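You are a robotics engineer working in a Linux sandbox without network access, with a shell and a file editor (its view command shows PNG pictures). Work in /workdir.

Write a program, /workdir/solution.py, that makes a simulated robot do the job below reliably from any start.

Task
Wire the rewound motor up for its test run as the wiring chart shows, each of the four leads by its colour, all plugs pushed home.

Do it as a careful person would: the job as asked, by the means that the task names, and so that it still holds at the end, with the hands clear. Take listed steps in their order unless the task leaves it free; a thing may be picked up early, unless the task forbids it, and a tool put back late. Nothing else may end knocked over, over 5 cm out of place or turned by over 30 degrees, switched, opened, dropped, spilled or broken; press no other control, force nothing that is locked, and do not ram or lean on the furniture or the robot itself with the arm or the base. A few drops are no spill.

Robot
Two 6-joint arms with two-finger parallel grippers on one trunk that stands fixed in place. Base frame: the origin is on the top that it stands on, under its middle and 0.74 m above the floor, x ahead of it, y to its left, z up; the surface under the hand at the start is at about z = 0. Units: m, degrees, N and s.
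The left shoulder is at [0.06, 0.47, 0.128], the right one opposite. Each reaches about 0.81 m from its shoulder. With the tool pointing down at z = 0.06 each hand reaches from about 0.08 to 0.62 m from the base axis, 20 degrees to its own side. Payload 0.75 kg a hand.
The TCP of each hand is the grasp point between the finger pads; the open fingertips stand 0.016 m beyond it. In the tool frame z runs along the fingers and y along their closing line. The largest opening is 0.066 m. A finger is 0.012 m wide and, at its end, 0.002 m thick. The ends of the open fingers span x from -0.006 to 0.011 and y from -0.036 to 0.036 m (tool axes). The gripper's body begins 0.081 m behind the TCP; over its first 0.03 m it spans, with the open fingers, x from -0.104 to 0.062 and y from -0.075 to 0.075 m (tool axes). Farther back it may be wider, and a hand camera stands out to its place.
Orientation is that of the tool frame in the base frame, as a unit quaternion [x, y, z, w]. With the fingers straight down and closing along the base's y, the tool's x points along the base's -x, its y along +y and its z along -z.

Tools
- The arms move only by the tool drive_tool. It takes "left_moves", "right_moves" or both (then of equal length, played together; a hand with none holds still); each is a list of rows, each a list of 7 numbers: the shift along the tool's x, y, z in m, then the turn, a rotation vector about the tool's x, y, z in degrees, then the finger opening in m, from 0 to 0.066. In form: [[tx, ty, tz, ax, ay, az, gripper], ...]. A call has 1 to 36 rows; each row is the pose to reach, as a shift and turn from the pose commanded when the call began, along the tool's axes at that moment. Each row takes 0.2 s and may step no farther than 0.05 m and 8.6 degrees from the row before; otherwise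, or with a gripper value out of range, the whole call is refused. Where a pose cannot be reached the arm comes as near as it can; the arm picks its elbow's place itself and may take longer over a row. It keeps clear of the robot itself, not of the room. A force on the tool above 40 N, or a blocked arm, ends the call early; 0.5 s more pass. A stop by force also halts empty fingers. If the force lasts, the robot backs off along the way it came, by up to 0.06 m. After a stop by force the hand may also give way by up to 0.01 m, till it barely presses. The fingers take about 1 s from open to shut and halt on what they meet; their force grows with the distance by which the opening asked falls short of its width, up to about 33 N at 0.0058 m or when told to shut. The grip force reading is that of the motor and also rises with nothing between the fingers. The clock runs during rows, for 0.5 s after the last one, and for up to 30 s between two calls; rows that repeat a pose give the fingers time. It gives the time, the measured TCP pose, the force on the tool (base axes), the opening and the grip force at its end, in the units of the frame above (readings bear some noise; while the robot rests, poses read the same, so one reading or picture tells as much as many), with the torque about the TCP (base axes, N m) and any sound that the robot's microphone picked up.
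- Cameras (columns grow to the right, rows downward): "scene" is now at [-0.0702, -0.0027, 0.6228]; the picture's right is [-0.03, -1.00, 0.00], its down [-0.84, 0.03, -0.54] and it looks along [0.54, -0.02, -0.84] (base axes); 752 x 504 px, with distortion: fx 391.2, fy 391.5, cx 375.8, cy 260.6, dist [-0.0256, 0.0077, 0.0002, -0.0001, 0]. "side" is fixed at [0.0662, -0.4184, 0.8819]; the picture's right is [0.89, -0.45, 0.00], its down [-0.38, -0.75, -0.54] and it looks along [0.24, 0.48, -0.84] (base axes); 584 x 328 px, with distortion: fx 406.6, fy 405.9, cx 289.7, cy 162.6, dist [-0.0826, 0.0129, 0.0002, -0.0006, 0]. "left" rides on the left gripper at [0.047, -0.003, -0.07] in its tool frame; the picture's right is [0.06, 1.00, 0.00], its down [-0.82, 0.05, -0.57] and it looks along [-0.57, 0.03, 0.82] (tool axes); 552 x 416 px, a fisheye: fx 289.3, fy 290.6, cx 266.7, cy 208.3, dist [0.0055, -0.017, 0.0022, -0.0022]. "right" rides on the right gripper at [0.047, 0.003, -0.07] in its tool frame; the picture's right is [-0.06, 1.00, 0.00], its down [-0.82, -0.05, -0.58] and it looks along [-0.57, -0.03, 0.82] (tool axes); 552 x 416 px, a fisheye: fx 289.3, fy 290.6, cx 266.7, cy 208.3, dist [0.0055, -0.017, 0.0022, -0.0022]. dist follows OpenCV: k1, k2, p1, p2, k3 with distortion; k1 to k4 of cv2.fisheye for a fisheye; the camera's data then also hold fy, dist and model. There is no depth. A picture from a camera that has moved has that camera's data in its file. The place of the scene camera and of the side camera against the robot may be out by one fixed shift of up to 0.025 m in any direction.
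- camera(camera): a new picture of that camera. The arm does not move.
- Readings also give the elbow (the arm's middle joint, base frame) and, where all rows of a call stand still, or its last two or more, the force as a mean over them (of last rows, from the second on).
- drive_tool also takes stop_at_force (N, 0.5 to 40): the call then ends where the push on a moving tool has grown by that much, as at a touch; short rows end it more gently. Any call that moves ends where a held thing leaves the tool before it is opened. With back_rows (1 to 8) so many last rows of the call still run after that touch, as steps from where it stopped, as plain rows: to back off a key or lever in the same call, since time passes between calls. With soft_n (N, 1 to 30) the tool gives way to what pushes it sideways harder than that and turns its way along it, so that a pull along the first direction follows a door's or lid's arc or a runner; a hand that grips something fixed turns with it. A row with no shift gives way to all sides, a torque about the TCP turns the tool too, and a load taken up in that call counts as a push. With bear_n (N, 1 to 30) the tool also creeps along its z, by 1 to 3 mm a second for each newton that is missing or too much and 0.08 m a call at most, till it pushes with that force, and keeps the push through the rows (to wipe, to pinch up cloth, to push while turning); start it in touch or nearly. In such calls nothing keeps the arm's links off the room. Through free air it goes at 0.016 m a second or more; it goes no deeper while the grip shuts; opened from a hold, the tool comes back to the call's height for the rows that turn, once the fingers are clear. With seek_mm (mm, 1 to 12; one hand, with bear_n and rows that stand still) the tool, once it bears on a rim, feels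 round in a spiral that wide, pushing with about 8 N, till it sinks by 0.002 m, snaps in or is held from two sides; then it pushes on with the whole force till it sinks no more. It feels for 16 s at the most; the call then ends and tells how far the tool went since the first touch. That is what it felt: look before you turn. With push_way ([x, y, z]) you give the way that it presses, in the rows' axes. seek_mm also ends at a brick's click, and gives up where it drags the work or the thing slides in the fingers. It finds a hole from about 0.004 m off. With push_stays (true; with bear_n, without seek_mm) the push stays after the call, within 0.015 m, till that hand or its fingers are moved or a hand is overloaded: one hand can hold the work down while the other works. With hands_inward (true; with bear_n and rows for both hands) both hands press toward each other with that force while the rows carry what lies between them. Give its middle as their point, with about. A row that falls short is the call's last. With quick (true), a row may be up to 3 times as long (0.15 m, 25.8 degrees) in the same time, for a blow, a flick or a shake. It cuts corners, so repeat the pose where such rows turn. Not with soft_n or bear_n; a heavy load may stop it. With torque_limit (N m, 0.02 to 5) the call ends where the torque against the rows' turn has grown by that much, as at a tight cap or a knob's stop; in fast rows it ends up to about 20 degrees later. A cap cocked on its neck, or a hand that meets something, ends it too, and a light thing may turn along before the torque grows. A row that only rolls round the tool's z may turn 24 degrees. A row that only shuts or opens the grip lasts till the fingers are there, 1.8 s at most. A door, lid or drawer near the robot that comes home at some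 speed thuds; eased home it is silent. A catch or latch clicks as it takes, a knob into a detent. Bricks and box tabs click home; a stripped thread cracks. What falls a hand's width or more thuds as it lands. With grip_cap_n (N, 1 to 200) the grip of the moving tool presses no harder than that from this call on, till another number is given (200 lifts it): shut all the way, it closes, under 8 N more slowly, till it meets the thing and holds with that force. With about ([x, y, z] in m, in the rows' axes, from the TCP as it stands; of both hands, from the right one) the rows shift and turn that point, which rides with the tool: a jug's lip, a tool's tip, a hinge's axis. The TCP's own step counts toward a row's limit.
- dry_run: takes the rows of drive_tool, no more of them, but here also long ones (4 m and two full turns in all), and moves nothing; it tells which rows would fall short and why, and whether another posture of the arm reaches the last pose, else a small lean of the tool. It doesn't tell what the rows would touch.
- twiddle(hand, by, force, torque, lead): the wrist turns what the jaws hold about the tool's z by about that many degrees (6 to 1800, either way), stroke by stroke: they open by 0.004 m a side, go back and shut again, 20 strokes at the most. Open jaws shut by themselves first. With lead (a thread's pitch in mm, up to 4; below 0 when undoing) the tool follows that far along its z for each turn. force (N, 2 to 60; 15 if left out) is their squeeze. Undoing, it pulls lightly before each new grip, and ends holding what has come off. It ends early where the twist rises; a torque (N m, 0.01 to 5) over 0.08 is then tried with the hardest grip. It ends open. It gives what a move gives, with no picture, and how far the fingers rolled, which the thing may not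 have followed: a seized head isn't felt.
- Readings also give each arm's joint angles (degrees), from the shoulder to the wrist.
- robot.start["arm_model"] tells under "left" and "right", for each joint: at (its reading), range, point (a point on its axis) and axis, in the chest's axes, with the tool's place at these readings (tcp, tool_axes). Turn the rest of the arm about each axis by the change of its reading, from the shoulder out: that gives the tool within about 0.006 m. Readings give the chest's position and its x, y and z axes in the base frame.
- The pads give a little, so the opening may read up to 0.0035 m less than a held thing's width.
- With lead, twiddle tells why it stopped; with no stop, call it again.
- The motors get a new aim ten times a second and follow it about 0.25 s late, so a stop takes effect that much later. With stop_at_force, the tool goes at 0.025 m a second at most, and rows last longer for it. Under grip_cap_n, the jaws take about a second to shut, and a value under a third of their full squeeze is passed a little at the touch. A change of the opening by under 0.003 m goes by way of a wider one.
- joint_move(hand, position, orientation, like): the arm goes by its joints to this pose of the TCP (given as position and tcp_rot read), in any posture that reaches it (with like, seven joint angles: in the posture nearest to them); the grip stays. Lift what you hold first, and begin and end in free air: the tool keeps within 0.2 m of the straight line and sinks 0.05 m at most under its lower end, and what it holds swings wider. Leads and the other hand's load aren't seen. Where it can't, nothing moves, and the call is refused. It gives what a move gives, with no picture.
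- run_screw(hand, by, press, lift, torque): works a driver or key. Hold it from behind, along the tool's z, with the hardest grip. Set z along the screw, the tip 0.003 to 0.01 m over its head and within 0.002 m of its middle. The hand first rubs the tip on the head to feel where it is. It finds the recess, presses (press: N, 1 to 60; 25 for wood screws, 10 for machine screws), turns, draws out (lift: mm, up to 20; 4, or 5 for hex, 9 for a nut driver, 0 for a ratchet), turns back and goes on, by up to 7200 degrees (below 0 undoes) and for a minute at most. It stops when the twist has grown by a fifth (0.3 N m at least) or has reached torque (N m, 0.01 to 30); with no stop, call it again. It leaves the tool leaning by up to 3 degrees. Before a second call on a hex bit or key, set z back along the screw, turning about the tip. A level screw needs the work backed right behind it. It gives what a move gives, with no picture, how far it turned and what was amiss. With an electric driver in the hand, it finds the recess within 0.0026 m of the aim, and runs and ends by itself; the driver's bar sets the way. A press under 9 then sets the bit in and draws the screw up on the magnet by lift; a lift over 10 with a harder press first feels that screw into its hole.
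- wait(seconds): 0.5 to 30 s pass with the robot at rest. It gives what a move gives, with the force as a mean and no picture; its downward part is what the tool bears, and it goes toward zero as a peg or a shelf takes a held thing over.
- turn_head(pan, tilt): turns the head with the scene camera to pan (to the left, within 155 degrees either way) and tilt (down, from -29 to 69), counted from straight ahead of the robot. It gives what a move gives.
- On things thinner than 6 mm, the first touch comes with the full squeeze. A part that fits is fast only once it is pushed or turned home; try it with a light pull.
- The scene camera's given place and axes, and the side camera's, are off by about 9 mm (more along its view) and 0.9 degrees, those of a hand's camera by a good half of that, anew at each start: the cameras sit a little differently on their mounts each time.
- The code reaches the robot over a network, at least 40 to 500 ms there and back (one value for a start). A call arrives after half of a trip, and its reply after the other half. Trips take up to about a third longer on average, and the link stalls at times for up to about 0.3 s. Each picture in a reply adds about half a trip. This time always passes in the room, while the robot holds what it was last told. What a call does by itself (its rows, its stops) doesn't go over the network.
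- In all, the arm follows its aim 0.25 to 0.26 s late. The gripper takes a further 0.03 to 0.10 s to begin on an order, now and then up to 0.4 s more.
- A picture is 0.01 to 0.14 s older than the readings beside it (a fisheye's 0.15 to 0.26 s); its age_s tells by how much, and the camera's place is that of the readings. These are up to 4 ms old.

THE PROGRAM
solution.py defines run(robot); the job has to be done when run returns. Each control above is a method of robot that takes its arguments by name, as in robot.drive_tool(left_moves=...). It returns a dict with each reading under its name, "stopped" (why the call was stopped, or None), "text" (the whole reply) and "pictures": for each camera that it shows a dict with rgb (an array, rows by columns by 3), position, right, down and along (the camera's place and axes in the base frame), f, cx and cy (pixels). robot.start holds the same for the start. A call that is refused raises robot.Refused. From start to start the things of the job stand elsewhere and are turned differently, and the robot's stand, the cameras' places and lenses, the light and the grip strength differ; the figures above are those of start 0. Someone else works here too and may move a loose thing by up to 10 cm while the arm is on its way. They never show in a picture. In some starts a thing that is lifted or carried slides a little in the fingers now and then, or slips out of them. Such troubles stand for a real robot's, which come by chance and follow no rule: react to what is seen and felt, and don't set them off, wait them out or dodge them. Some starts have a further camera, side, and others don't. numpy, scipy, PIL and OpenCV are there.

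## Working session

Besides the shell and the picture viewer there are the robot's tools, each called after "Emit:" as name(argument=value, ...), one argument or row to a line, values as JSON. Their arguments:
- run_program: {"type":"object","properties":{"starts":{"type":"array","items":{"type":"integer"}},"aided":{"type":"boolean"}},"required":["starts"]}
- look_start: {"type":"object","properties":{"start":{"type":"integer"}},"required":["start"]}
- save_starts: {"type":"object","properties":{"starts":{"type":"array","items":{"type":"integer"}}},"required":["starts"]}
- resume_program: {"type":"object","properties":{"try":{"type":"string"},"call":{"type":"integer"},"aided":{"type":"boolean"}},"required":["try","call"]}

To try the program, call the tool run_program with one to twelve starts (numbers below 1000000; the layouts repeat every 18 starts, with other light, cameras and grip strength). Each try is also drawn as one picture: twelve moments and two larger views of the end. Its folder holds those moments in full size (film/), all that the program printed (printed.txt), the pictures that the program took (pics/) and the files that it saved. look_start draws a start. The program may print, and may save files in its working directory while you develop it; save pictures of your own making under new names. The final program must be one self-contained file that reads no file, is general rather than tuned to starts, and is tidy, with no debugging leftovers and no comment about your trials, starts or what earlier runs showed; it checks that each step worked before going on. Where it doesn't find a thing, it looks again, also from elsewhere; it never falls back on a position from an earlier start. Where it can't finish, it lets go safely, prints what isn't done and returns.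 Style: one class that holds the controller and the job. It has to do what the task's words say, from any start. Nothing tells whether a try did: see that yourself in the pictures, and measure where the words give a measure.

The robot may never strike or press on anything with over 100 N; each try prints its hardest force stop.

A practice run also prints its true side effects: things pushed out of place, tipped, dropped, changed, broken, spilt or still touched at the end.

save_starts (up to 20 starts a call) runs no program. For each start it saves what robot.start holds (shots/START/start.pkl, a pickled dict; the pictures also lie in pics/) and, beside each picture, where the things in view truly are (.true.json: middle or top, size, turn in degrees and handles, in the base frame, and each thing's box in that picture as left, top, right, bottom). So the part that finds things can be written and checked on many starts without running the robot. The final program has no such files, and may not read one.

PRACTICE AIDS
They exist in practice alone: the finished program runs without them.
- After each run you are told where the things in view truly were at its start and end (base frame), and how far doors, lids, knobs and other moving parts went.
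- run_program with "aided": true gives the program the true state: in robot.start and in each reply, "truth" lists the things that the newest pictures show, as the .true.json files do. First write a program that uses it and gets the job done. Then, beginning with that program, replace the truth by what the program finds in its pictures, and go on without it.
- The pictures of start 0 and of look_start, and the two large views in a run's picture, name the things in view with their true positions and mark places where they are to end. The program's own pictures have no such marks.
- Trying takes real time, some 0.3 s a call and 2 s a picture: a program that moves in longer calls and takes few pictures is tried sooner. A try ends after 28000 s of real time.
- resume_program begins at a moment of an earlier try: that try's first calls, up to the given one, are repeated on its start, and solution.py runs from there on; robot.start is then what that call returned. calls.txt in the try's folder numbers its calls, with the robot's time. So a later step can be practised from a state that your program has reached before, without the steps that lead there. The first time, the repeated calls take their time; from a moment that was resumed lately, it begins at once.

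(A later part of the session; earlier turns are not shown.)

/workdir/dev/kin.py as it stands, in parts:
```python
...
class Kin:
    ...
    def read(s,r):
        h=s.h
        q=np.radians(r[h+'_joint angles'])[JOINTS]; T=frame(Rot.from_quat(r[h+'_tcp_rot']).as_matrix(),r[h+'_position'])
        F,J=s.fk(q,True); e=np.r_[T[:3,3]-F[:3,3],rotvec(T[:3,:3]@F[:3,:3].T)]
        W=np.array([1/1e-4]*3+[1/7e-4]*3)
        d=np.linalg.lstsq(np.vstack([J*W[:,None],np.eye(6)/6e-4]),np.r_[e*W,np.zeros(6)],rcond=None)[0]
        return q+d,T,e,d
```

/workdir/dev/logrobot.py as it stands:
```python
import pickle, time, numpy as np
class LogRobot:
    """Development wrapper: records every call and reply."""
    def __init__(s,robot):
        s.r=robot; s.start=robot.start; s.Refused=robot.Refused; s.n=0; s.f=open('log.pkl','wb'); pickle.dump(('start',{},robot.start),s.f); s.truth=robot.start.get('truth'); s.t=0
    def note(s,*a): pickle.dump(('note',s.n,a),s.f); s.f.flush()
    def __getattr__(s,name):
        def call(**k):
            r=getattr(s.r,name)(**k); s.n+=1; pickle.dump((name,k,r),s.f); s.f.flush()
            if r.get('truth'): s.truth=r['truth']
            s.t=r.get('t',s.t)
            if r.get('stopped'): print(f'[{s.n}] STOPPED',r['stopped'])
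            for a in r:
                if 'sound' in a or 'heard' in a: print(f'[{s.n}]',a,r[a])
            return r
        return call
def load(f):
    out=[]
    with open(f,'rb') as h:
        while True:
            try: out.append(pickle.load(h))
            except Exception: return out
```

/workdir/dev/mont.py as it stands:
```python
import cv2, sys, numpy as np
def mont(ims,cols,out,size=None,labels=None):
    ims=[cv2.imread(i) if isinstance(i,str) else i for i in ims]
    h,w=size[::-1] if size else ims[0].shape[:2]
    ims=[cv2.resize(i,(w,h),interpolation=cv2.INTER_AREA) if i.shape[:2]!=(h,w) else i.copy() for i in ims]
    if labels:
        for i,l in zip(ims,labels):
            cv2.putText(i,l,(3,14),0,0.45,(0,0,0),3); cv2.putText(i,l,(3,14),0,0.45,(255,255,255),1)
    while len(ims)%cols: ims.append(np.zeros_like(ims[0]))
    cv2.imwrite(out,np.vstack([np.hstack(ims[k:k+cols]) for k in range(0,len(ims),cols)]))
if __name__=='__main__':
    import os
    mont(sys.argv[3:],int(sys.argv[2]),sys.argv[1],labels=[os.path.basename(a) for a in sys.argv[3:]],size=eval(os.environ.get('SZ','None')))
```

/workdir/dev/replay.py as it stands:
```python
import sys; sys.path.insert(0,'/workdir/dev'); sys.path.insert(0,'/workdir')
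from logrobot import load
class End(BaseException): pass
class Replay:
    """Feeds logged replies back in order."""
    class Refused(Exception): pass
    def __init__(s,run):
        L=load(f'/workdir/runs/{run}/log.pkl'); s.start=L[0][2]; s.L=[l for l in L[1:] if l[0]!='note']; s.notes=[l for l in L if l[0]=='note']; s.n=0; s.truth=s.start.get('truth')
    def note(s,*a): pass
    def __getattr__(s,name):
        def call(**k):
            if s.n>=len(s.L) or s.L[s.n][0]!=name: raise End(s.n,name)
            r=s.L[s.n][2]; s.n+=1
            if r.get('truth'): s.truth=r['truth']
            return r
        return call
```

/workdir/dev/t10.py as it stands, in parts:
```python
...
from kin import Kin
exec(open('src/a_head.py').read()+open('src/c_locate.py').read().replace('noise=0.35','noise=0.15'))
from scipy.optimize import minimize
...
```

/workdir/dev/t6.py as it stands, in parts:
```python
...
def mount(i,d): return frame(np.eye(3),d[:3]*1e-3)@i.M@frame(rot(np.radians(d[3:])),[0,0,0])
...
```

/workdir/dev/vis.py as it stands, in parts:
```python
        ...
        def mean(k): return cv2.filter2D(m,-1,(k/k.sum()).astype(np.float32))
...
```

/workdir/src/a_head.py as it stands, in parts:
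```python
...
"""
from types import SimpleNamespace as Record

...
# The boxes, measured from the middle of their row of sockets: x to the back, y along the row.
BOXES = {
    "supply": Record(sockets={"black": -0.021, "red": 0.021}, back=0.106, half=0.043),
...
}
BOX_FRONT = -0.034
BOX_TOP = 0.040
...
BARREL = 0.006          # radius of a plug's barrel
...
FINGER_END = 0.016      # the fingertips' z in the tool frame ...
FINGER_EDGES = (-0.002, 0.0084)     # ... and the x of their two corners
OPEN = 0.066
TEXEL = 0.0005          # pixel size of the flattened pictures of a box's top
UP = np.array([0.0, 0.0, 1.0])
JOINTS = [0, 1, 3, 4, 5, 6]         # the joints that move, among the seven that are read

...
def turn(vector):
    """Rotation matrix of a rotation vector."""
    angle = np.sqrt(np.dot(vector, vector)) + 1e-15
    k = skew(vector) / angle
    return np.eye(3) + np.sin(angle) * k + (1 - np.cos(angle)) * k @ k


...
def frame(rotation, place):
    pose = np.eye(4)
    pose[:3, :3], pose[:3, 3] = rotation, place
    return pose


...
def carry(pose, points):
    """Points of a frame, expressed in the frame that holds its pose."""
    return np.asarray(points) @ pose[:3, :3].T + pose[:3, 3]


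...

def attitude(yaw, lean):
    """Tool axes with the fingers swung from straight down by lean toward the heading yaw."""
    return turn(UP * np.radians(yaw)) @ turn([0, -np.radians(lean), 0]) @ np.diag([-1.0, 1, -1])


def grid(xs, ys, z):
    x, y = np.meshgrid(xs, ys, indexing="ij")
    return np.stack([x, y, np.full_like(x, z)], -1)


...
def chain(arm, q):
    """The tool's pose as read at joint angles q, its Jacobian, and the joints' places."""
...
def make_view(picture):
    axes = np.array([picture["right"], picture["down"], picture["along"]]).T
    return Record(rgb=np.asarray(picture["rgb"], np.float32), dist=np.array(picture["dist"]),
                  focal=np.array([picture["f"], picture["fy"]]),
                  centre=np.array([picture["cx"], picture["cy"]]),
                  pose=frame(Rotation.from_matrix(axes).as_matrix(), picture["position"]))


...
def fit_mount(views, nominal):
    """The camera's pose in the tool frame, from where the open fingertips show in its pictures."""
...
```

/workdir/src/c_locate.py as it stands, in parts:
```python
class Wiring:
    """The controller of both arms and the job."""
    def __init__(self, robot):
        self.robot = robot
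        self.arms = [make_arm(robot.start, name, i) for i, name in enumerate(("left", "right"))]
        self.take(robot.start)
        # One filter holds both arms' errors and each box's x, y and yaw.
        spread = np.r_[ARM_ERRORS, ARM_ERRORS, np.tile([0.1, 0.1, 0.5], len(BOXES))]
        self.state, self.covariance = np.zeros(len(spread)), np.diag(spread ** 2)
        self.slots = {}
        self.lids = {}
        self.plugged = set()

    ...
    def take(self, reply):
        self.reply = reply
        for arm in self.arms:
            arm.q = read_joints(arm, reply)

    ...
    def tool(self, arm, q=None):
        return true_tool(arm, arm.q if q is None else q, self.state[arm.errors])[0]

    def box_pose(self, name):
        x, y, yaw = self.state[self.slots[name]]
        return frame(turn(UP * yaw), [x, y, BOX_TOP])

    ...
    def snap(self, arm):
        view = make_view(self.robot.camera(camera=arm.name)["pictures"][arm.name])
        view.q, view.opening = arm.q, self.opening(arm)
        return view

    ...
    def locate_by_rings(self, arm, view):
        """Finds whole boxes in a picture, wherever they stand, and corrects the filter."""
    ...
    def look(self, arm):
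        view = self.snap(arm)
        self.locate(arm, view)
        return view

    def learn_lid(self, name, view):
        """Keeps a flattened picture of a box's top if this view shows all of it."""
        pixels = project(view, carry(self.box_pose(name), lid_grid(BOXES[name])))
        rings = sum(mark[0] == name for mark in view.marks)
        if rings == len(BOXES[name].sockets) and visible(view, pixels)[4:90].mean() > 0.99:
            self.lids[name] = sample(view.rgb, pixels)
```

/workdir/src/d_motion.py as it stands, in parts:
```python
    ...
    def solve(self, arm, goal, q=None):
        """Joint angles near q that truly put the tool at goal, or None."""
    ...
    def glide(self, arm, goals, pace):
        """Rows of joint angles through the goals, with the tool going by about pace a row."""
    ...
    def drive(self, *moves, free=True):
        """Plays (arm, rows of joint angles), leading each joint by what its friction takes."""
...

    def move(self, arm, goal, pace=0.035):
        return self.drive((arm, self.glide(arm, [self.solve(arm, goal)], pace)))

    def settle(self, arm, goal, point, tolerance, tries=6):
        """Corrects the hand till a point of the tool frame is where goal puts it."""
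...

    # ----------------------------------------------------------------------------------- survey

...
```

View /workdir/v/m1.png

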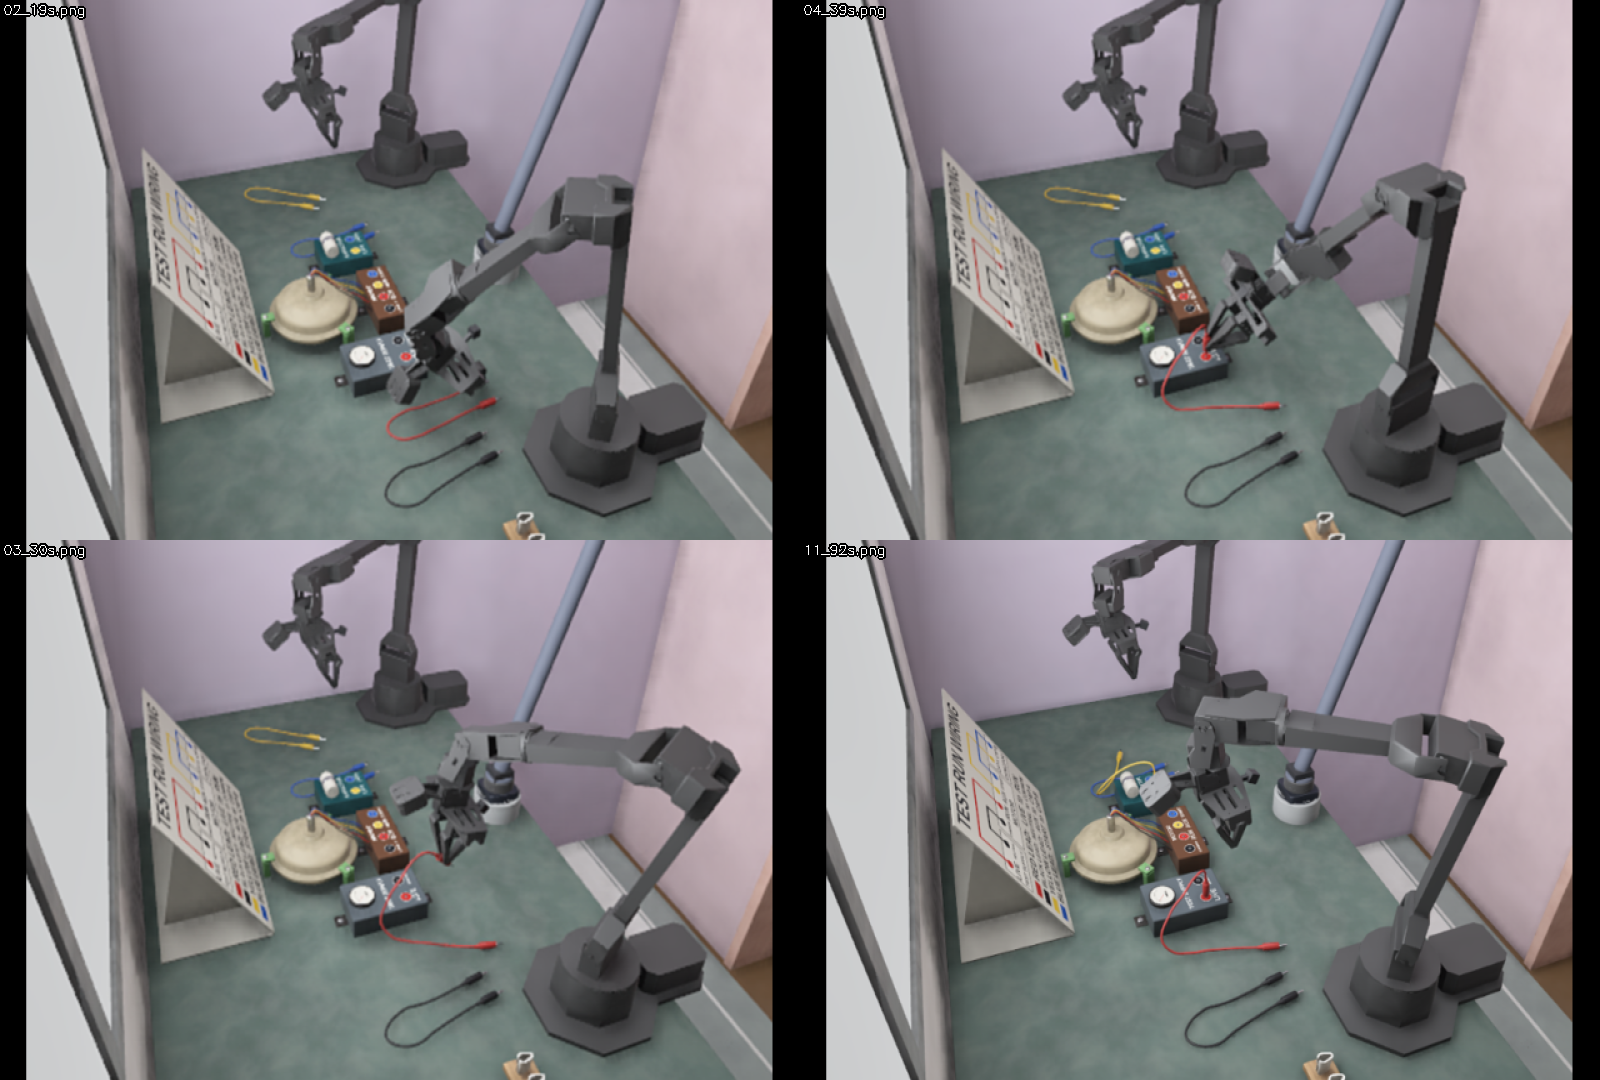

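```bash
cd /workdir && python3 - <<'E'
import re
s=open('src/a_head.py').read()
s=s.replace('''def attitude(yaw, lean):
    """Tool axes with the fingers swung from straight down by lean toward the heading yaw."""
    return turn(UP * np.radians(yaw)) @ turn([0, -np.radians(lean), 0]) @ np.diag([-1.0, 1, -1])
''','''def attitude(yaw, lean, tilt=0):
    """Tool axes: the fingers swung from straight down toward yaw by lean, and sideways by tilt."""
    return Rotation.from_euler("ZXY", [yaw, tilt, -lean], degrees=True).as_matrix() @ DOWNWARD


def pose_of(stance):
    """The tool's pose in a stance: the place of the GRIP point, then yaw, lean and tilt."""
    axes = attitude(*stance[3:])
    return frame(axes, stance[:3] - axes @ GRIP)


def stance_of(pose):
    yaw, tilt, pitch = Rotation.from_matrix(pose[:3, :3] @ DOWNWARD).as_euler("ZXY", degrees=True)
    return np.r_[carry(pose, GRIP), yaw, -pitch, tilt]


def raised(stance, height):
    return stance + np.r_[height * UP, 0, 0, 0]
''')
s=s.replace('''OPEN = 0.066
''','''GRIP = np.array([0.002, 0, 0.012])  # where a barrel lies between the pads, in the tool frame
OPEN = 0.066
''').replace('''JOINTS = [0''','''DOWNWARD = np.diag([-1.0, 1, -1])   # the tool's axes with the fingers straight down
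JOINTS = [0''')
open('src/a_head.py','w').write(s)
s=open('src/c_locate.py').read()
s=s.replace('''        self.take(robot.start)
''','''        self.take(robot.start)
        for arm in self.arms:
            arm.order = arm.q
''')
open('src/c_locate.py','w').write(s)
E
cat > src/b0_room.py <<'E'

# --------------------------------------------------------------------------- room for the hand

def block(pose, xs, ys, top, radius=0.0):
    """An upright obstacle: a rectangle in a level frame, grown by radius, from the bench to top."""
    middle = carry(pose, [np.mean(xs), np.mean(ys), 0])
    return [*middle[:2], *pose[:2, 0], np.ptp(xs) / 2, np.ptp(ys) / 2, radius, top]


def robot_blocks(arms):
    """The robot's mast and feet, and the limits of the bench that lies between its shoulders."""
    base = np.eye(4)
    blocks = [block(base, 0.01, 0, 0.11, 0.05), block(base, 0.01, 0, 0.7, 0.022)]
    for arm in arms:
        x, y, _ = arm.points[0]
        blocks += [block(base, x, y, 0.012, 0.105), block(base, x, y, 0.16, 0.07),
                   block(base, (0.2, 1), (y + arm.side * 0.07, y + arm.side), 0.06),
                   block(base, (-1, 1), (y + arm.side * 0.11, y + arm.side), 1)]
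    return blocks


def box_blocks(name, pose):
    """A box, its screw tabs and what stands on it or behind it."""
    box = BOXES[name]
    parts = [((BOX_FRONT, box.back), (-box.half, box.half), BOX_TOP),
             ((BOX_FRONT - 0.02, box.back + 0.02), (-0.009, 0.009), 0.005)]
    return [block(pose, *part) for part in parts + box.parts]


def gaps(points, blocks):
    """Distance of each point from the nearest block, negative inside."""
    x, y, cos, sin, deep, wide, radius, top = np.transpose(blocks)
    dx, dy = points[:, :1] - x, points[:, 1:2] - y
    aside = outside(abs(dx * cos + dy * sin) - deep, abs(dy * cos - dx * sin) - wide) - radius
    return outside(aside, points[:, 2:] - top).min(1)


def outside(a, b):
    return np.hypot(np.maximum(a, 0), np.maximum(b, 0)) + np.minimum(np.maximum(a, b), 0)


def loft(first, last, counts):
    """Points all over a solid between two rectangles (x0, x1, y0, y1, z)."""
    return np.vstack([grid(np.linspace(x0, x1, counts[0]), np.linspace(y0, y1, counts[1]), z)
                      for x0, x1, y0, y1, z in np.linspace(first, last, counts[2])]).reshape(-1, 3)


@lru_cache
def hand_shape(opening):
    """Points on the hand in the tool frame, and the room that each should keep."""
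    finger = np.vstack([loft(*pair, (3, 5, 5)) for pair in zip(FINGER, FINGER[1:])])
    finger += [0, opening / 2, 0]
    points = np.vstack([finger, finger * [1, -1, 1]] + [loft(*part, (3, 7, 3)) for part in PALM])
    return points, 0.0005 + 0.05 * np.maximum(GRIP[2] - points[:, 2], 0)

E
python3 - <<'E'
s=open('/workdir/src/a_head.py').read()
s=s.replace('from types import','from functools import lru_cache\nfrom types import')
old=s[s.index('BOXES = {'):s.index('BOX_FRONT =')]
s=s.replace(old,'''# Their parts (x, y, top, radius) are the meter; the motor, its wires and clamps; the capacitor.
BOXES = {
    "supply": Record(
        sockets={"black": -0.021, "red": 0.021}, back=0.106, half=0.043,
        parts=[(0.075, 0, 0.05, 0.023)]),
    "motor": Record(
        sockets={"blue": -0.054, "yellow": -0.018, "red": 0.018, "black": 0.054},
        back=0.029, half=0.073,
        parts=[(0.135, 0, 0.055, 0.085), (0.135, 0, 0.068, 0.06), (0.135, 0, 0.115, 0.02),
               ((0.03, 0.07), (-0.03, 0.03), 0.07), ((0.07, 0.135), (-0.02, 0.02), 0.1),
               ((0.075, 0.105), (-0.095, 0.095), 0.045)]),
    "capacitor": Record(
        sockets={"blue": -0.021, "yellow": 0.021}, back=0.075, half=0.043,
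        parts=[((0.04, 0.064), (-0.034, 0.034), 0.073)]),
}
''')
s=s.replace('''GRIP = np''','''# Sections (x0, x1, y0, y1, z) through a finger, from its pad outward, and through the rest of the
# hand: its rail, its camera, the bracket opposite and its motor.
FINGER = [(-0.002, 0.0084, 0, 0.002, FINGER_END), (-0.010, 0.016, 0, 0.020, -0.020),
          (-0.011, 0.018, 0, 0.056, -0.026), (-0.018, 0.022, 0, 0.056, -0.075)]
PALM = [((-0.03, 0.03, -0.075, 0.075, -0.078), (-0.03, 0.03, -0.075, 0.075, -0.111)),
        ((0.04, 0.06, -0.016, 0.016, -0.068), (0.03, 0.062, -0.016, 0.016, -0.1)),
        ((-0.065, -0.03, -0.024, 0.024, -0.082), (-0.104, -0.03, -0.024, 0.024, -0.096)),
        ((-0.104, -0.03, -0.024, 0.024, -0.096), (-0.112, -0.03, -0.024, 0.024, -0.12)),
        ((-0.035, 0.035, -0.035, 0.035, -0.13), (-0.03, 0.03, -0.03, 0.03, -0.18))]
GRIP = np''')
open('/workdir/src/a_head.py','w').write(s)
s=open('/workdir/src/d_motion.py').read()
s=s[:s.index('    # ----------------------------------------------------------------------------------- survey')]
s=s.replace('''    def move(self, arm, goal, pace=0.035):
        return self.drive((arm, self.glide(arm, [self.solve(arm, goal)], pace)))

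''','')
s+='''    # --------------------------------------------------------------------------- finding a way

    def fixtures(self):
        """The things on the bench that stay where they are, as blocks."""
        return robot_blocks(self.arms) + [
            part for name in self.slots for part in box_blocks(name, self.box_pose(name))]

    def obstacles(self):
        """The fixtures, the sloping chart behind the motor and the plugs that are in."""
        blocks = self.fixtures()
        if "motor" in self.slots:
            blocks += [block(self.box_pose("motor"), (0.23 + 0.45 * z, 0.45), (-0.33, 0.33), z + 0.05)
                       for z in np.arange(0, 0.25, 0.05)]
        return blocks + [block(np.eye(4), *self.socket(*socket)[:2], top, radius)
                         for socket in self.plugged for top, radius in ((0.068, BARREL), (0.085, 0.003))]

    def clearance(self, arm, q, opening, blocks):
        """The least room to spare round the hand and forearm at joint angles q."""
        pose = self.tool(arm, q)
        elbow, wrist = chain(arm, q)[2][[2, 4]]
        shape, room = hand_shape(round(opening, 3))
        hand = carry(pose, shape)
        return min((gaps(hand, blocks) - room).min(),
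                   (hand[:, 2] - room)[shape[:, 2] < -0.02].min() - 0.004,
                   gaps(np.linspace(elbow, wrist, 12), blocks).min() - 0.04,
                   arm.side * (arm.points[0, 1] - elbow[1]) + 0.035)

    def trace(self, arm, stances, q, opening, blocks, room):
        """Joint angles along straight legs between stances; None if blocked or out of reach."""
        way = []
        room = min(room, self.clearance(arm, q, opening, blocks) - 0.001)
        for a, b in zip(stances, stances[1:]):
            count = int(max(np.linalg.norm((b - a)[:3]) / 0.028, np.linalg.norm((b - a)[3:]) / 5.5) + 0.999)
            for stance in np.linspace(a, b, count + 1)[1:]:
                before, q = q, self.solve(arm, pose_of(stance), q)
                if (q is None or abs(q - before).max() > 0.5 or q[4] < 0.15
                        or self.clearance(arm, q, opening, blocks) < room):
                    return None
                way.append(q)
        return way or [q]

    def route(self, arm, goal, q=None, opening=None):
        """Joint angles along a free way up, across and down to the stance goal, or None."""
        q = arm.q if q is None else q
        opening = opening or max(arm.grip, 2 * BARREL)
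        start, blocks = stance_of(self.tool(arm, q)), self.obstacles()
        swing = (goal[3] - start[3] + 180) % 360 - 180
        for yaw in start[3] + np.array([swing, swing - 360 * np.sign(swing)])[:1 + (abs(swing) > 60)]:
            end = np.r_[goal[:3], yaw, goal[4:]]
            for height in (0.08, 0.14, 0.2):
                tops = [raised(stance, max(0, height - stance[2])) for stance in (start, end)]
                way = self.trace(arm, [start, *tops, end], q, opening, blocks, 0)
                if way:
                    return way
        return None

    def follow(self, arm, way, pace=0.035):
        return way is not None and self.drive((arm, self.glide(arm, way, pace)))

    def travel(self, *goals):
        """Takes each (arm, stance) there at the same time; False if one of them can't."""
        ways = [(arm, self.route(arm, goal)) for arm, goal in goals]
        moves = [(arm, self.glide(arm, way, 0.035)) for arm, way in ways if way]
        return bool(moves) and self.drive(*moves) and len(moves) == len(goals)

'''
open('/workdir/src/d_motion.py','w').write(s)
E
cat > src/e_survey.py <<'E'
    # ----------------------------------------------------------------------------------- survey

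    def lookout(self, arm, place, height, yaw=0, lean=-15, beyond=0.22):
        """The stance whose camera, from that height, sees place so far beyond the fingertips."""
        axes, lens = attitude(yaw, lean), arm.mount[:3, 3]
        sight = axes @ turn([0, beyond, 0]) @ ([FINGER_EDGES[1], 0, FINGER_END] - lens)
        eye = place + sight * (height - place[2]) / sight[2]
        return stance_of(frame(axes, eye - axes @ lens))

    def rest(self, arm):
        """The stance in which an arm is out of the other's way and overlooks its own side."""
        return np.array([0.27, arm.side * 0.32, 0.21, 0, -15, 0])

    def find_boxes(self):
        """Calibrates both hands' cameras and looks round till all three boxes are found."""
        views = {arm.name: [] for arm in self.arms}
        for count, (x, y, z, yaw, lean) in enumerate((
                (0.27, 0.3, 0.2, -25, -15), (0.27, 0.15, 0.23, 0, -12), (0.33, 0.15, 0.23, 0, -12),
                (0.24, 0.13, 0.26, 0, -22), (0.3, 0.24, 0.26, 0, -20), (0.34, 0.2, 0.26, 0, 0))):
            self.travel(*[(arm, np.array([x, arm.side * y, z, arm.side * yaw, lean, 0]))
                          for arm in self.arms])
            for arm in self.arms:
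                views[arm.name].append(self.snap(arm))
                if count == 1:
                    first = make_view(self.robot.start["pictures"][arm.name])
                    arm.mount = fit_mount([first] + views[arm.name], arm.mount)
                while count and views[arm.name]:
                    self.locate_by_rings(arm, views[arm.name].pop())
            if len(self.slots) == len(BOXES):
                return True
        return False

    def study(self, *pairs):
        """Has each (arm, box name) look at that box from the front, then from above for its lid."""
        for height, lean in ((0.16, 35), (0.18, -15), (0.21, -10), (0.19, -22), (0.24, -15)):
            pairs = [(arm, name) for arm, name in pairs if name not in self.lids]
            self.travel(*[(arm, self.lookout(arm, self.box_pose(name)[:3, 3], height + 0.03 * (name == "motor"), 0, lean))
                          for arm, name in pairs])
            for arm, name in pairs:
                view = self.snap(arm)
                self.locate_by_rings(arm, view)
                if lean < 0:
                    self.learn_lid(name, view)

    def survey(self):
        """Finds the boxes and learns how their tops look."""
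        left, right = self.arms
        if self.find_boxes():
            self.study((left, "supply"), (right, "capacitor"))
            self.travel((right, self.rest(right)))
            self.study((left, "motor"))
        return len(self.lids) == len(BOXES)

E
cat > dev/exp3.py <<'E'

import sys; sys.path.insert(0,'/workdir/dev')
from logrobot import LogRobot
np.set_printoptions(precision=1,suppress=True,linewidth=200)
def run(robot):
    robot=LogRobot(robot); w=Wiring(robot); print(w.survey(),list(w.lids),w.state[-9:]*np.tile([1e3,1e3,57.3],3),robot.n)
    for x,y in((0.17,0.3),(0.33,0.33),(0.16,0.16)):
        print(w.travel(*[(a,w.lookout(a,np.array([x,a.side*y,0]),0.29,0,-22)) for a in w.arms]),[len(w.look(a).marks) for a in w.arms])
E
cat > dev/build.sh <<'E'
cd /workdir; cat src/a_head.py src/b0_room.py src/b_plugs.py src/c_locate.py src/d_motion.py src/e_survey.py "$@" > solution.py
E
printf '\n' > src/b_plugs.py; sh dev/build.sh dev/exp3.py; cat > dev/t15.py <<'E'
from replay import *
from solution import *
import pickle,time
np.set_printoptions(precision=3,suppress=True,linewidth=200)
BOX={0:(.273,.03),1:(.285,-.035),2:(.265,.025),3:(.27,.025),4:(.224,.02),5:(.272,.03),6:(.275,.035),7:(.28,.02),8:(.224,.02),9:(.275,.035),10:(.28,-.03),11:(.28,-.085),12:(.27,.035),13:(.224,.015),14:(.262,.025),15:(.272,.03),16:(.224,.035),17:(.268,.028)}
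def fake(s):
    r=Record(start=pickle.load(open(f'/workdir/shots/{s}/start.pkl','rb'))); w=Wiring(r); x,y=BOX[s]
    for i,(n,dx,dy) in enumerate((('supply',.013,.16),('motor',0,0),('capacitor',.011,-.16))):
        w.slots[n]=slice(48+3*i,51+3*i); w.state[w.slots[n]]=[x+dx,y+dy,0]
    return w
if __name__=='__main__':
  for s in (0,1,4,11,17):
    w=fake(s); t=time.time(); out=[]
    for a,n in zip(w.arms,('supply','capacitor')):
        G=[np.array([x,a.side*y,z,a.side*yaw,lean,0]) for x,y,z,yaw,lean in ((0.27, 0.3, 0.2, -25, -15), (0.27, 0.15, 0.23, 0, -12), (0.33, 0.15, 0.23, 0, -12),(0.24, 0.13, 0.26, 0, -22), (0.3, 0.24, 0.26, 0, -20), (0.34, 0.2, 0.26, 0, 0))]
        G+=[w.lookout(a,w.box_pose(m)[:3,3],h+.03*(m=='motor'),0,l) for m in (n,'motor') for h,l in((.16,35),(.18,-15))]+[w.rest(a)]+[w.lookout(a,np.array([x,a.side*y,0]),0.29,0,-22) for x,y in((0.17,0.3),(0.33,0.33),(0.16,0.16))]
        for g in G:
            way=w.route(a,g); out.append(way and len(way))
            if way: a.q=way[-1]
    print(s,out,time.time()-t)
E
python3 dev/t15.py
```

```text
0 [6, 6, 3, 4, 5, 4, 7, 10, 10, 10, 11, 2, 6, 9, 8, 6, 3, 4, 5, 4, 7, 10, 10, None, 14, 2, 6, 9] 0.4568805694580078
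1 [8, 6, 3, 4, 5, 4, 7, 10, 10, None, 14, 2, 6, 9, 8, 6, 3, 4, 5, 4, 7, 10, 10, 10, 11, 2, 6, 9] 0.4523789882659912
4 [6, 6, 3, 4, 5, 4, 8, 10, None, 6, 12, 2, 6, 9, 9, 6, 3, 4, 5, 4, 8, 10, None, 6, 13, 2, 6, 9] 0.4731416702270508
11 [9, 6, 3, 4, 5, 4, 8, 10, 10, None, 15, 2, 6, 9, 6, 6, 3, 4, 5, 4, 7, 10, 10, 10, 10, 2, 6, 9] 0.4189918041229248
17 [6, 6, 3, 4, 5, 4, 7, 10, 10, 10, 12, 2, 6, 9, 8, 6, 3, 4, 5, 4, 7, 10, 10, None, 14, 2, 6, 9] 0.451465368270874
```

```bash
cd /workdir && cat > dev/t16.py <<'E'
from t15 import *
w=fake(1); a=w.arms[0]
for h,l in((.19,35),(.21,-15),(.24,-10)):
    g=w.lookout(a,w.box_pose('motor')[:3,3],h,0,l); q=w.solve(a,pose_of(g)); print(g,np.degrees(q),w.clearance(a,q,.066,w.obstacles()))
    shape,room=hand_shape(.066); d=gaps(carry(pose_of(g),shape),w.obstacles())-room; print(shape[d.argmin()],d.min())
    print(w.route(a,g) is not None); a.q=q
E
python3 dev/t16.py
```

```text
[ 0.209 -0.038  0.149 -0.    35.     0.   ] [ 86.67   32.133  63.043 -35.119  83.853  90.196] 0.016145338307870877
[ 0.03  0.03 -0.18] 0.03462612945944668
TrueAttributeError: 'NoneType' object has no attribute 'degrees'

The above exception was the direct cause of the following exception:

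Traceback (most recent call last):
  File "/workdir/dev/t16.py", line 4, in <module>
    g=w.lookout(a,w.box_pose('motor')[:3,3],h,0,l); q=w.solve(a,pose_of(g)); print(g,np.degrees(q),w.clearance(a,q,.066,w.obstacles()))
                                                                                     ~~~~~~~~~~^^^
TypeError: loop of ufunc does not support argument 0 of type NoneType which has no callable degrees method
```

```bash
cd /workdir && sed -i 's/((0.16, 35), (0.18, -15), (0.21, -10), (0.19, -22), (0.24, -15))/((0.15, 28), (0.18, -6), (0.2, 2), (0.19, -18), (0.23, -4))/' src/e_survey.py && sed -i 's/\[4:90\]/[4:88]/' src/c_locate.py && sh dev/build.sh dev/exp3.py
```

```text
(no output)
```

Emit:
run_program(
  starts=[19,20,21,22,25,26,29,32],
  aided=true,
)

```text
start 19: the program ran to its end; ended at 31 s after 26 calls; force stops 0; side effects: none; picture: runs/008_start19/film.png
truly, at the start (base frame, m): red test lead middle [0.409, 0.214, 0.003]; red test plug middle [0.317, 0.272, 0.006], turned -111.0 degrees; red test plug middle [0.302, 0.233, 0.006], turned -111.0 degrees; black test lead middle [0.285, 0.269, 0.003]; black test plug middle [0.22, 0.246, 0.006], turned -105.0 degrees; black test plug middle [0.209, 0.206, 0.006], turned -105.0 degrees; yellow test lead middle [0.36, -0.39, 0.003]; yellow test plug middle [0.26, -0.35, 0.006], turned -101.0 degrees; yellow test plug middle [0.252, -0.391, 0.006], turned -101.0 degrees; blue test lead middle [0.257, -0.297, 0.003]; blue test plug middle [0.161, -0.246, 0.006], turned -107.0 degrees; blue test plug middle [0.149, -0.287, 0.006], turned -107.0 degrees; wiring chart middle [0.613, 0.004, 0.133], turned -90.0 degrees
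truly, at the end (base frame, m): red test lead middle [0.409, 0.214, 0.003]; red test plug middle [0.317, 0.272, 0.006], turned -111.0 degrees; red test plug middle [0.302, 0.233, 0.006], turned -111.0 degrees; black test lead middle [0.285, 0.269, 0.003]; black test plug middle [0.22, 0.246, 0.006], turned -105.0 degrees; black test plug middle [0.209, 0.206, 0.006], turned -105.0 degrees; yellow test lead middle [0.36, -0.39, 0.003]; yellow test plug middle [0.26, -0.35, 0.006], turned -101.0 degrees; yellow test plug middle [0.252, -0.391, 0.006], turned -101.0 degrees; blue test lead middle [0.257, -0.297, 0.003]; blue test plug middle [0.161, -0.246, 0.006], turned -107.0 degrees; blue test plug middle [0.149, -0.287, 0.006], turned -107.0 degrees; slot insulator middle [0.231, 0.506, 0.028], turned 0.0 degrees; wiring chart middle [0.613, 0.004, 0.133], turned -90.0 degrees; slot insulator middle [0.231, 0.54, 0.028], turned 0.0 degrees; knurled lock nut middle [0.315, 0.53, 0.007], turned -90.0 degrees
True ['supply', 'capacitor', 'motor'] [ 287.3  142.7   -0.5  273.   -17.4   -0.5  282.7 -177.    -0.4] 17
True [4, 8]
True [10, 15]
True [10, 10]

start 20: the program ran to its end; ended at 37 s after 26 calls; force stops 0; side effects: none; picture: runs/008_start20/film.png
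truly, at the start (base frame, m): red test lead middle [0.229, 0.306, 0.006]; red test plug middle [0.13, 0.261, 0.006], turned -56.0 degrees; red test plug middle [0.154, 0.227, 0.006], turned -56.0 degrees; black test lead middle [0.336, 0.262, 0.003]; black test plug middle [0.239, 0.296, 0.006], turned -111.0 degrees; black test plug middle [0.225, 0.257, 0.006], turned -111.0 degrees; yellow test lead middle [0.371, -0.295, 0.003]; yellow test plug middle [0.263, -0.297, 0.006], turned -78.0 degrees; yellow test plug middle [0.271, -0.338, 0.006], turned -78.0 degrees; blue test lead middle [0.202, -0.086, 0.008]; blue test plug middle [0.122, -0.14, 0.006], turned -55.0 degrees; blue test plug middle [0.146, -0.174, 0.006], turned -55.0 degrees; wiring chart middle [0.609, -0.007, 0.133], turned -89.0 degrees
truly, at the end (base frame, m): red test lead middle [0.229, 0.306, 0.006]; red test plug middle [0.13, 0.261, 0.006], turned -56.0 degrees; red test plug middle [0.154, 0.227, 0.006], turned -56.0 degrees; black test lead middle [0.336, 0.262, 0.003]; black test plug middle [0.239, 0.296, 0.006], turned -111.0 degrees; black test plug middle [0.225, 0.257, 0.006], turned -111.0 degrees; yellow test lead middle [0.371, -0.295, 0.003]; yellow test plug middle [0.263, -0.297, 0.006], turned -78.0 degrees; yellow test plug middle [0.271, -0.338, 0.006], turned -78.0 degrees; blue test lead middle [0.202, -0.086, 0.008]; blue test plug middle [0.122, -0.14, 0.006], turned -55.0 degrees; blue test plug middle [0.146, -0.174, 0.006], turned -55.0 degrees; wiring chart middle [0.609, -0.007, 0.133], turned -89.0 degrees; slot insulator middle [0.231, 0.556, 0.028], turned 0.0 degrees
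True ['supply', 'capacitor', 'motor'] [ 280.7  191.8   -0.1  267.4   32.1   -0.1  278.1 -127.8   -0.1] 17
True [8, 5]
True [17, 10]
True [14, 11]

start 21: the program ran to its end; ended at 28 s after 26 calls; force stops 0; side effects: none; picture: runs/008_start21/film.png
truly, at the start (base frame, m): red test lead middle [0.47, 0.285, 0.003]; red test plug middle [0.361, 0.294, 0.006], turned -83.0 degrees; red test plug middle [0.366, 0.252, 0.006], turned -83.0 degrees; black test lead middle [0.384, 0.354, 0.003]; black test plug middle [0.29, 0.407, 0.006], turned -108.0 degrees; black test plug middle [0.277, 0.368, 0.006], turned -108.0 degrees; yellow test lead middle [0.243, -0.226, 0.003]; yellow test plug middle [0.135, -0.214, 0.006], turned -55.0 degrees; yellow test plug middle [0.159, -0.249, 0.006], turned -55.0 degrees; blue test lead middle [0.211, -0.144, 0.003]; blue test plug middle [0.131, -0.091, 0.006], turned -68.0 degrees; blue test plug middle [0.146, -0.13, 0.006], turned -68.0 degrees; wiring chart middle [0.612, -0.001, 0.133], turned -92.0 degrees
truly, at the end (base frame, m): red test lead middle [0.47, 0.285, 0.003]; red test plug middle [0.361, 0.294, 0.006], turned -83.0 degrees; red test plug middle [0.366, 0.252, 0.006], turned -83.0 degrees; black test lead middle [0.384, 0.354, 0.003]; black test plug middle [0.29, 0.407, 0.006], turned -108.0 degrees; black test plug middle [0.277, 0.368, 0.006], turned -108.0 degrees; yellow test lead middle [0.243, -0.226, 0.003]; yellow test plug middle [0.135, -0.214, 0.006], turned -55.0 degrees; yellow test plug middle [0.159, -0.249, 0.006], turned -55.0 degrees; blue test lead middle [0.211, -0.144, 0.003]; blue test plug middle [0.131, -0.091, 0.006], turned -68.0 degrees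; blue test plug middle [0.146, -0.13, 0.006], turned -68.0 degrees; wiring chart middle [0.612, -0.001, 0.133], turned -92.0 degrees; slot insulator middle [0.231, 0.556, 0.028], turned 0.0 degrees
True ['supply', 'capacitor', 'motor'] [ 286.2  191.1    1.   275.6   29.4    0.9  289.4 -130.1    1.1] 17
True [0, 0]
True [17, 10]
True [13, 10]

start 22: the program ran to its end; ended at 31 s after 26 calls; force stops 0; side effects: none; picture: runs/008_start22/film.png
truly, at the start (base frame, m): red test lead middle [0.28, 0.311, 0.004]; red test plug middle [0.172, 0.323, 0.006], turned -88.0 degrees; red test plug middle [0.175, 0.282, 0.006], turned -85.0 degrees; black test lead middle [0.347, 0.36, 0.003]; black test plug middle [0.259, 0.432, 0.006], turned -122.0 degrees; black test plug middle [0.255, 0.397, 0.006], turned -127.0 degrees; yellow test lead middle [0.303, -0.319, 0.003]; yellow test plug middle [0.195, -0.33, 0.006], turned -73.0 degrees; yellow test plug middle [0.207, -0.37, 0.006], turned -73.0 degrees; blue test lead middle [0.171, -0.158, 0.003]; blue test plug middle [0.098, -0.096, 0.006], turned -70.0 degrees; blue test plug middle [0.112, -0.135, 0.006], turned -70.0 degrees; wiring chart middle [0.571, -0.007, 0.133], turned -90.0 degrees
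truly, at the end (base frame, m): red test lead middle [0.28, 0.311, 0.004]; red test plug middle [0.172, 0.323, 0.006], turned -88.0 degrees; red test plug middle [0.175, 0.282, 0.006], turned -85.0 degrees; black test lead middle [0.347, 0.36, 0.003]; black test plug middle [0.259, 0.432, 0.006], turned -122.0 degrees; black test plug middle [0.255, 0.397, 0.006], turned -127.0 degrees; yellow test lead middle [0.303, -0.319, 0.003]; yellow test plug middle [0.195, -0.33, 0.006], turned -73.0 degrees; yellow test plug middle [0.207, -0.37, 0.006], turned -73.0 degrees; blue test lead middle [0.171, -0.158, 0.003]; blue test plug middle [0.098, -0.096, 0.006], turned -70.0 degrees; blue test plug middle [0.112, -0.135, 0.006], turned -70.0 degrees; wiring chart middle [0.571, -0.007, 0.133], turned -90.0 degrees
True ['supply', 'capacitor', 'motor'] [ 236.9  194.1    0.9  226.3   34.     0.9  239.8 -125.5    0.9] 17
True [23, 20]
True [0, 0]
True [37, 33]

start 25: the program ran to its end; ended at 29 s after 26 calls; force stops 0; side effects: none; picture: runs/008_start25/film.png
truly, at the start (base frame, m): red test lead middle [0.224, 0.237, 0.004]; red test plug middle [0.156, 0.228, 0.006], turned -118.0 degrees; red test plug middle [0.136, 0.191, 0.006], turned -118.0 degrees; black test lead middle [0.314, 0.31, 0.003]; black test plug middle [0.208, 0.288, 0.006], turned -67.0 degrees; black test plug middle [0.225, 0.249, 0.006], turned -67.0 degrees; yellow test lead middle [0.438, -0.281, 0.003]; yellow test plug middle [0.341, -0.331, 0.006], turned -52.0 degrees; yellow test plug middle [0.367, -0.364, 0.006], turned -52.0 degrees; blue test lead middle [0.382, -0.225, 0.003]; blue test plug middle [0.286, -0.227, 0.006], turned -56.0 degrees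; blue test plug middle [0.309, -0.262, 0.006], turned -56.0 degrees; wiring chart middle [0.613, -0.027, 0.133], turned -90.0 degrees
truly, at the end (base frame, m): red test lead middle [0.224, 0.237, 0.004]; red test plug middle [0.156, 0.228, 0.006], turned -118.0 degrees; red test plug middle [0.136, 0.191, 0.006], turned -118.0 degrees; black test lead middle [0.314, 0.31, 0.003]; black test plug middle [0.208, 0.288, 0.006], turned -67.0 degrees; black test plug middle [0.225, 0.249, 0.006], turned -67.0 degrees; yellow test lead middle [0.438, -0.281, 0.003]; yellow test plug middle [0.341, -0.331, 0.006], turned -52.0 degrees; yellow test plug middle [0.367, -0.364, 0.006], turned -52.0 degrees; blue test lead middle [0.382, -0.225, 0.003]; blue test plug middle [0.286, -0.227, 0.006], turned -56.0 degrees; blue test plug middle [0.309, -0.262, 0.006], turned -56.0 degrees; wiring chart middle [0.613, -0.027, 0.133], turned -90.0 degrees; slot insulator middle [0.231, 0.556, 0.028], turned 0.0 degrees
True ['supply', 'capacitor', 'motor'] [ 285.   191.2    0.8  274.1   30.8    0.8  287.4 -128.7    0.9] 17
True [9, 5]
True [19, 10]
True [14, 11]

start 26: the program ran to its end; ended at 28 s after 26 calls; force stops 0; side effects: none; picture: runs/008_start26/film.png
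truly, at the start (base frame, m): red test lead middle [0.418, 0.331, 0.003]; red test plug middle [0.311, 0.317, 0.006], turned -71.0 degrees; red test plug middle [0.323, 0.277, 0.006], turned -72.0 degrees; black test lead middle [0.278, 0.313, 0.003]; black test plug middle [0.172, 0.331, 0.006], turned -88.0 degrees; black test plug middle [0.173, 0.289, 0.006], turned -88.0 degrees; yellow test lead middle [0.399, -0.353, 0.003]; yellow test plug middle [0.302, -0.305, 0.006], turned -106.0 degrees; yellow test plug middle [0.29, -0.345, 0.006], turned -106.0 degrees; blue test lead middle [0.223, -0.263, 0.003]; blue test plug middle [0.146, -0.187, 0.006], turned -123.0 degrees; blue test plug middle [0.123, -0.222, 0.006], turned -123.0 degrees; wiring chart middle [0.562, 0.015, 0.133], turned -89.0 degrees
truly, at the end (base frame, m): red test lead middle [0.418, 0.331, 0.003]; red test plug middle [0.311, 0.317, 0.006], turned -71.0 degrees; red test plug middle [0.323, 0.277, 0.006], turned -72.0 degrees; black test lead middle [0.278, 0.313, 0.003]; black test plug middle [0.172, 0.331, 0.006], turned -88.0 degrees; black test plug middle [0.173, 0.289, 0.006], turned -88.0 degrees; yellow test lead middle [0.399, -0.353, 0.003]; yellow test plug middle [0.302, -0.305, 0.006], turned -106.0 degrees; yellow test plug middle [0.29, -0.345, 0.006], turned -106.0 degrees; blue test lead middle [0.223, -0.263, 0.003]; blue test plug middle [0.146, -0.187, 0.006], turned -123.0 degrees; blue test plug middle [0.123, -0.222, 0.006], turned -123.0 degrees; wiring chart middle [0.562, 0.015, 0.133], turned -89.0 degrees; slot insulator middle [0.181, 0.556, 0.028], turned 0.0 degrees
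True ['supply', 'capacitor', 'motor'] [ 224.2  193.7    1.   214.    33.2    1.   227.9 -126.3    0.9] 17
True [27, 22]
False [24, 0]
True [38, 35]

start 29: the program ran to its end; ended at 28 s after 25 calls; force stops 0; side effects: none; picture: runs/008_start29/film.png
truly, at the start (base frame, m): red test lead middle [0.232, 0.129, 0.003]; red test plug middle [0.166, 0.1, 0.006], turned -101.0 degrees; red test plug middle [0.158, 0.059, 0.006], turned -101.0 degrees; black test lead middle [0.283, 0.3, 0.003]; black test plug middle [0.176, 0.287, 0.006], turned -72.0 degrees; black test plug middle [0.188, 0.247, 0.006], turned -72.0 degrees; yellow test lead middle [0.484, -0.398, 0.003]; yellow test plug middle [0.376, -0.391, 0.006], turned -82.0 degrees; yellow test plug middle [0.382, -0.433, 0.006], turned -82.0 degrees; blue test lead middle [0.237, -0.334, 0.003]; blue test plug middle [0.147, -0.274, 0.006], turned -112.0 degrees; blue test plug middle [0.131, -0.313, 0.006], turned -112.0 degrees; wiring chart middle [0.611, 0.046, 0.133], turned -88.0 degrees
truly, at the end (base frame, m): red test lead middle [0.232, 0.129, 0.003]; red test plug middle [0.166, 0.1, 0.006], turned -101.0 degrees; red test plug middle [0.158, 0.059, 0.006], turned -101.0 degrees; black test lead middle [0.283, 0.3, 0.003]; black test plug middle [0.176, 0.287, 0.006], turned -72.0 degrees; black test plug middle [0.188, 0.247, 0.006], turned -72.0 degrees; yellow test lead middle [0.484, -0.398, 0.003]; yellow test plug middle [0.376, -0.391, 0.006], turned -82.0 degrees; yellow test plug middle [0.382, -0.433, 0.006], turned -82.0 degrees; blue test lead middle [0.237, -0.334, 0.003]; blue test plug middle [0.147, -0.274, 0.006], turned -112.0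 degrees; blue test plug middle [0.131, -0.313, 0.006], turned -112.0 degrees; slot insulator middle [0.231, 0.456, 0.028], turned 0.0 degrees; slot insulator middle [0.231, 0.49, 0.028], turned 0.0 degrees; knurled lock nut middle [0.315, 0.48, 0.007], turned -90.0 degrees; wiring chart middle [0.611, 0.046, 0.133], turned -88.0 degrees
True ['supply', 'capacitor', 'motor'] [ 280.1   91.5    0.2  267.9  -68.4    0.3  279.6 -227.9    0.4] 16
True [0, 10]
True [10, 17]
True [13, 14]

start 32: the program ran to its end; ended at 29 s after 26 calls; force stops 0; side effects: none; picture: runs/008_start32/film.png
truly, at the start (base frame, m): red test lead middle [0.275, 0.345, 0.003]; red test plug middle [0.168, 0.324, 0.006], turned -65.0 degrees; red test plug middle [0.186, 0.286, 0.006], turned -65.0 degrees; black test lead middle [0.389, 0.45, 0.003]; black test plug middle [0.283, 0.427, 0.006], turned -67.0 degrees; black test plug middle [0.3, 0.389, 0.006], turned -67.0 degrees; yellow test lead middle [0.351, -0.3, 0.003]; yellow test plug middle [0.242, -0.291, 0.006], turned -84.0 degrees; yellow test plug middle [0.247, -0.333, 0.006], turned -84.0 degrees; blue test lead middle [0.244, -0.187, 0.003]; blue test plug middle [0.172, -0.125, 0.006], turned -67.0 degrees; blue test plug middle [0.189, -0.163, 0.006], turned -67.0 degrees; wiring chart middle [0.61, 0.025, 0.133], turned -89.0 degrees
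truly, at the end (base frame, m): red test lead middle [0.275, 0.345, 0.003]; red test plug middle [0.168, 0.324, 0.006], turned -65.0 degrees; red test plug middle [0.186, 0.286, 0.006], turned -65.0 degrees; black test lead middle [0.389, 0.45, 0.003]; black test plug middle [0.283, 0.427, 0.006], turned -67.0 degrees; black test plug middle [0.3, 0.389, 0.006], turned -67.0 degrees; yellow test lead middle [0.351, -0.3, 0.003]; yellow test plug middle [0.242, -0.291, 0.006], turned -84.0 degrees; yellow test plug middle [0.247, -0.333, 0.006], turned -84.0 degrees; blue test lead middle [0.244, -0.187, 0.003]; blue test plug middle [0.172, -0.125, 0.006], turned -67.0 degrees; blue test plug middle [0.189, -0.163, 0.006], turned -67.0 degrees; wiring chart middle [0.61, 0.025, 0.133], turned -89.0 degrees; slot insulator middle [0.231, 0.556, 0.028], turned 0.0 degrees
True ['supply', 'capacitor', 'motor'] [ 283.3  191.8    0.4  271.4   31.5    0.4  283.6 -128.2    0.4] 17
True [8, 0]
True [14, 9]
True [13, 10]
```

```bash
cd /workdir && python3 - <<'E'
import glob,subprocess
fs=[]
for s in (19,20,22,25,26,32):
    f=sorted(glob.glob(f'runs/008_start{s}/pics/*left.png')); fs+=f[-3:-1]
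subprocess.run(['python3','dev/mont.py','v/m1.png','3']+fs)
import cv2,numpy as np
ims=[]
for f,c in (('runs/006_start5/pics/034_left.png',(280,190)),('runs/006_start5/pics/086_right.png',(258,160)),('runs/006_start17/pics/086_right.png',(278,195)),('runs/006_start5/pics/029_left.png',(275,190))):
    im=cv2.imread(f); ims.append(cv2.resize(im[c[1]-95:c[1]+95,c[0]-36:c[0]+36],None,fx=5,fy=5,interpolation=cv2.INTER_CUBIC))
cv2.imwrite('v/m3.png',np.hstack(ims))
E
```

```text
(no output)
```

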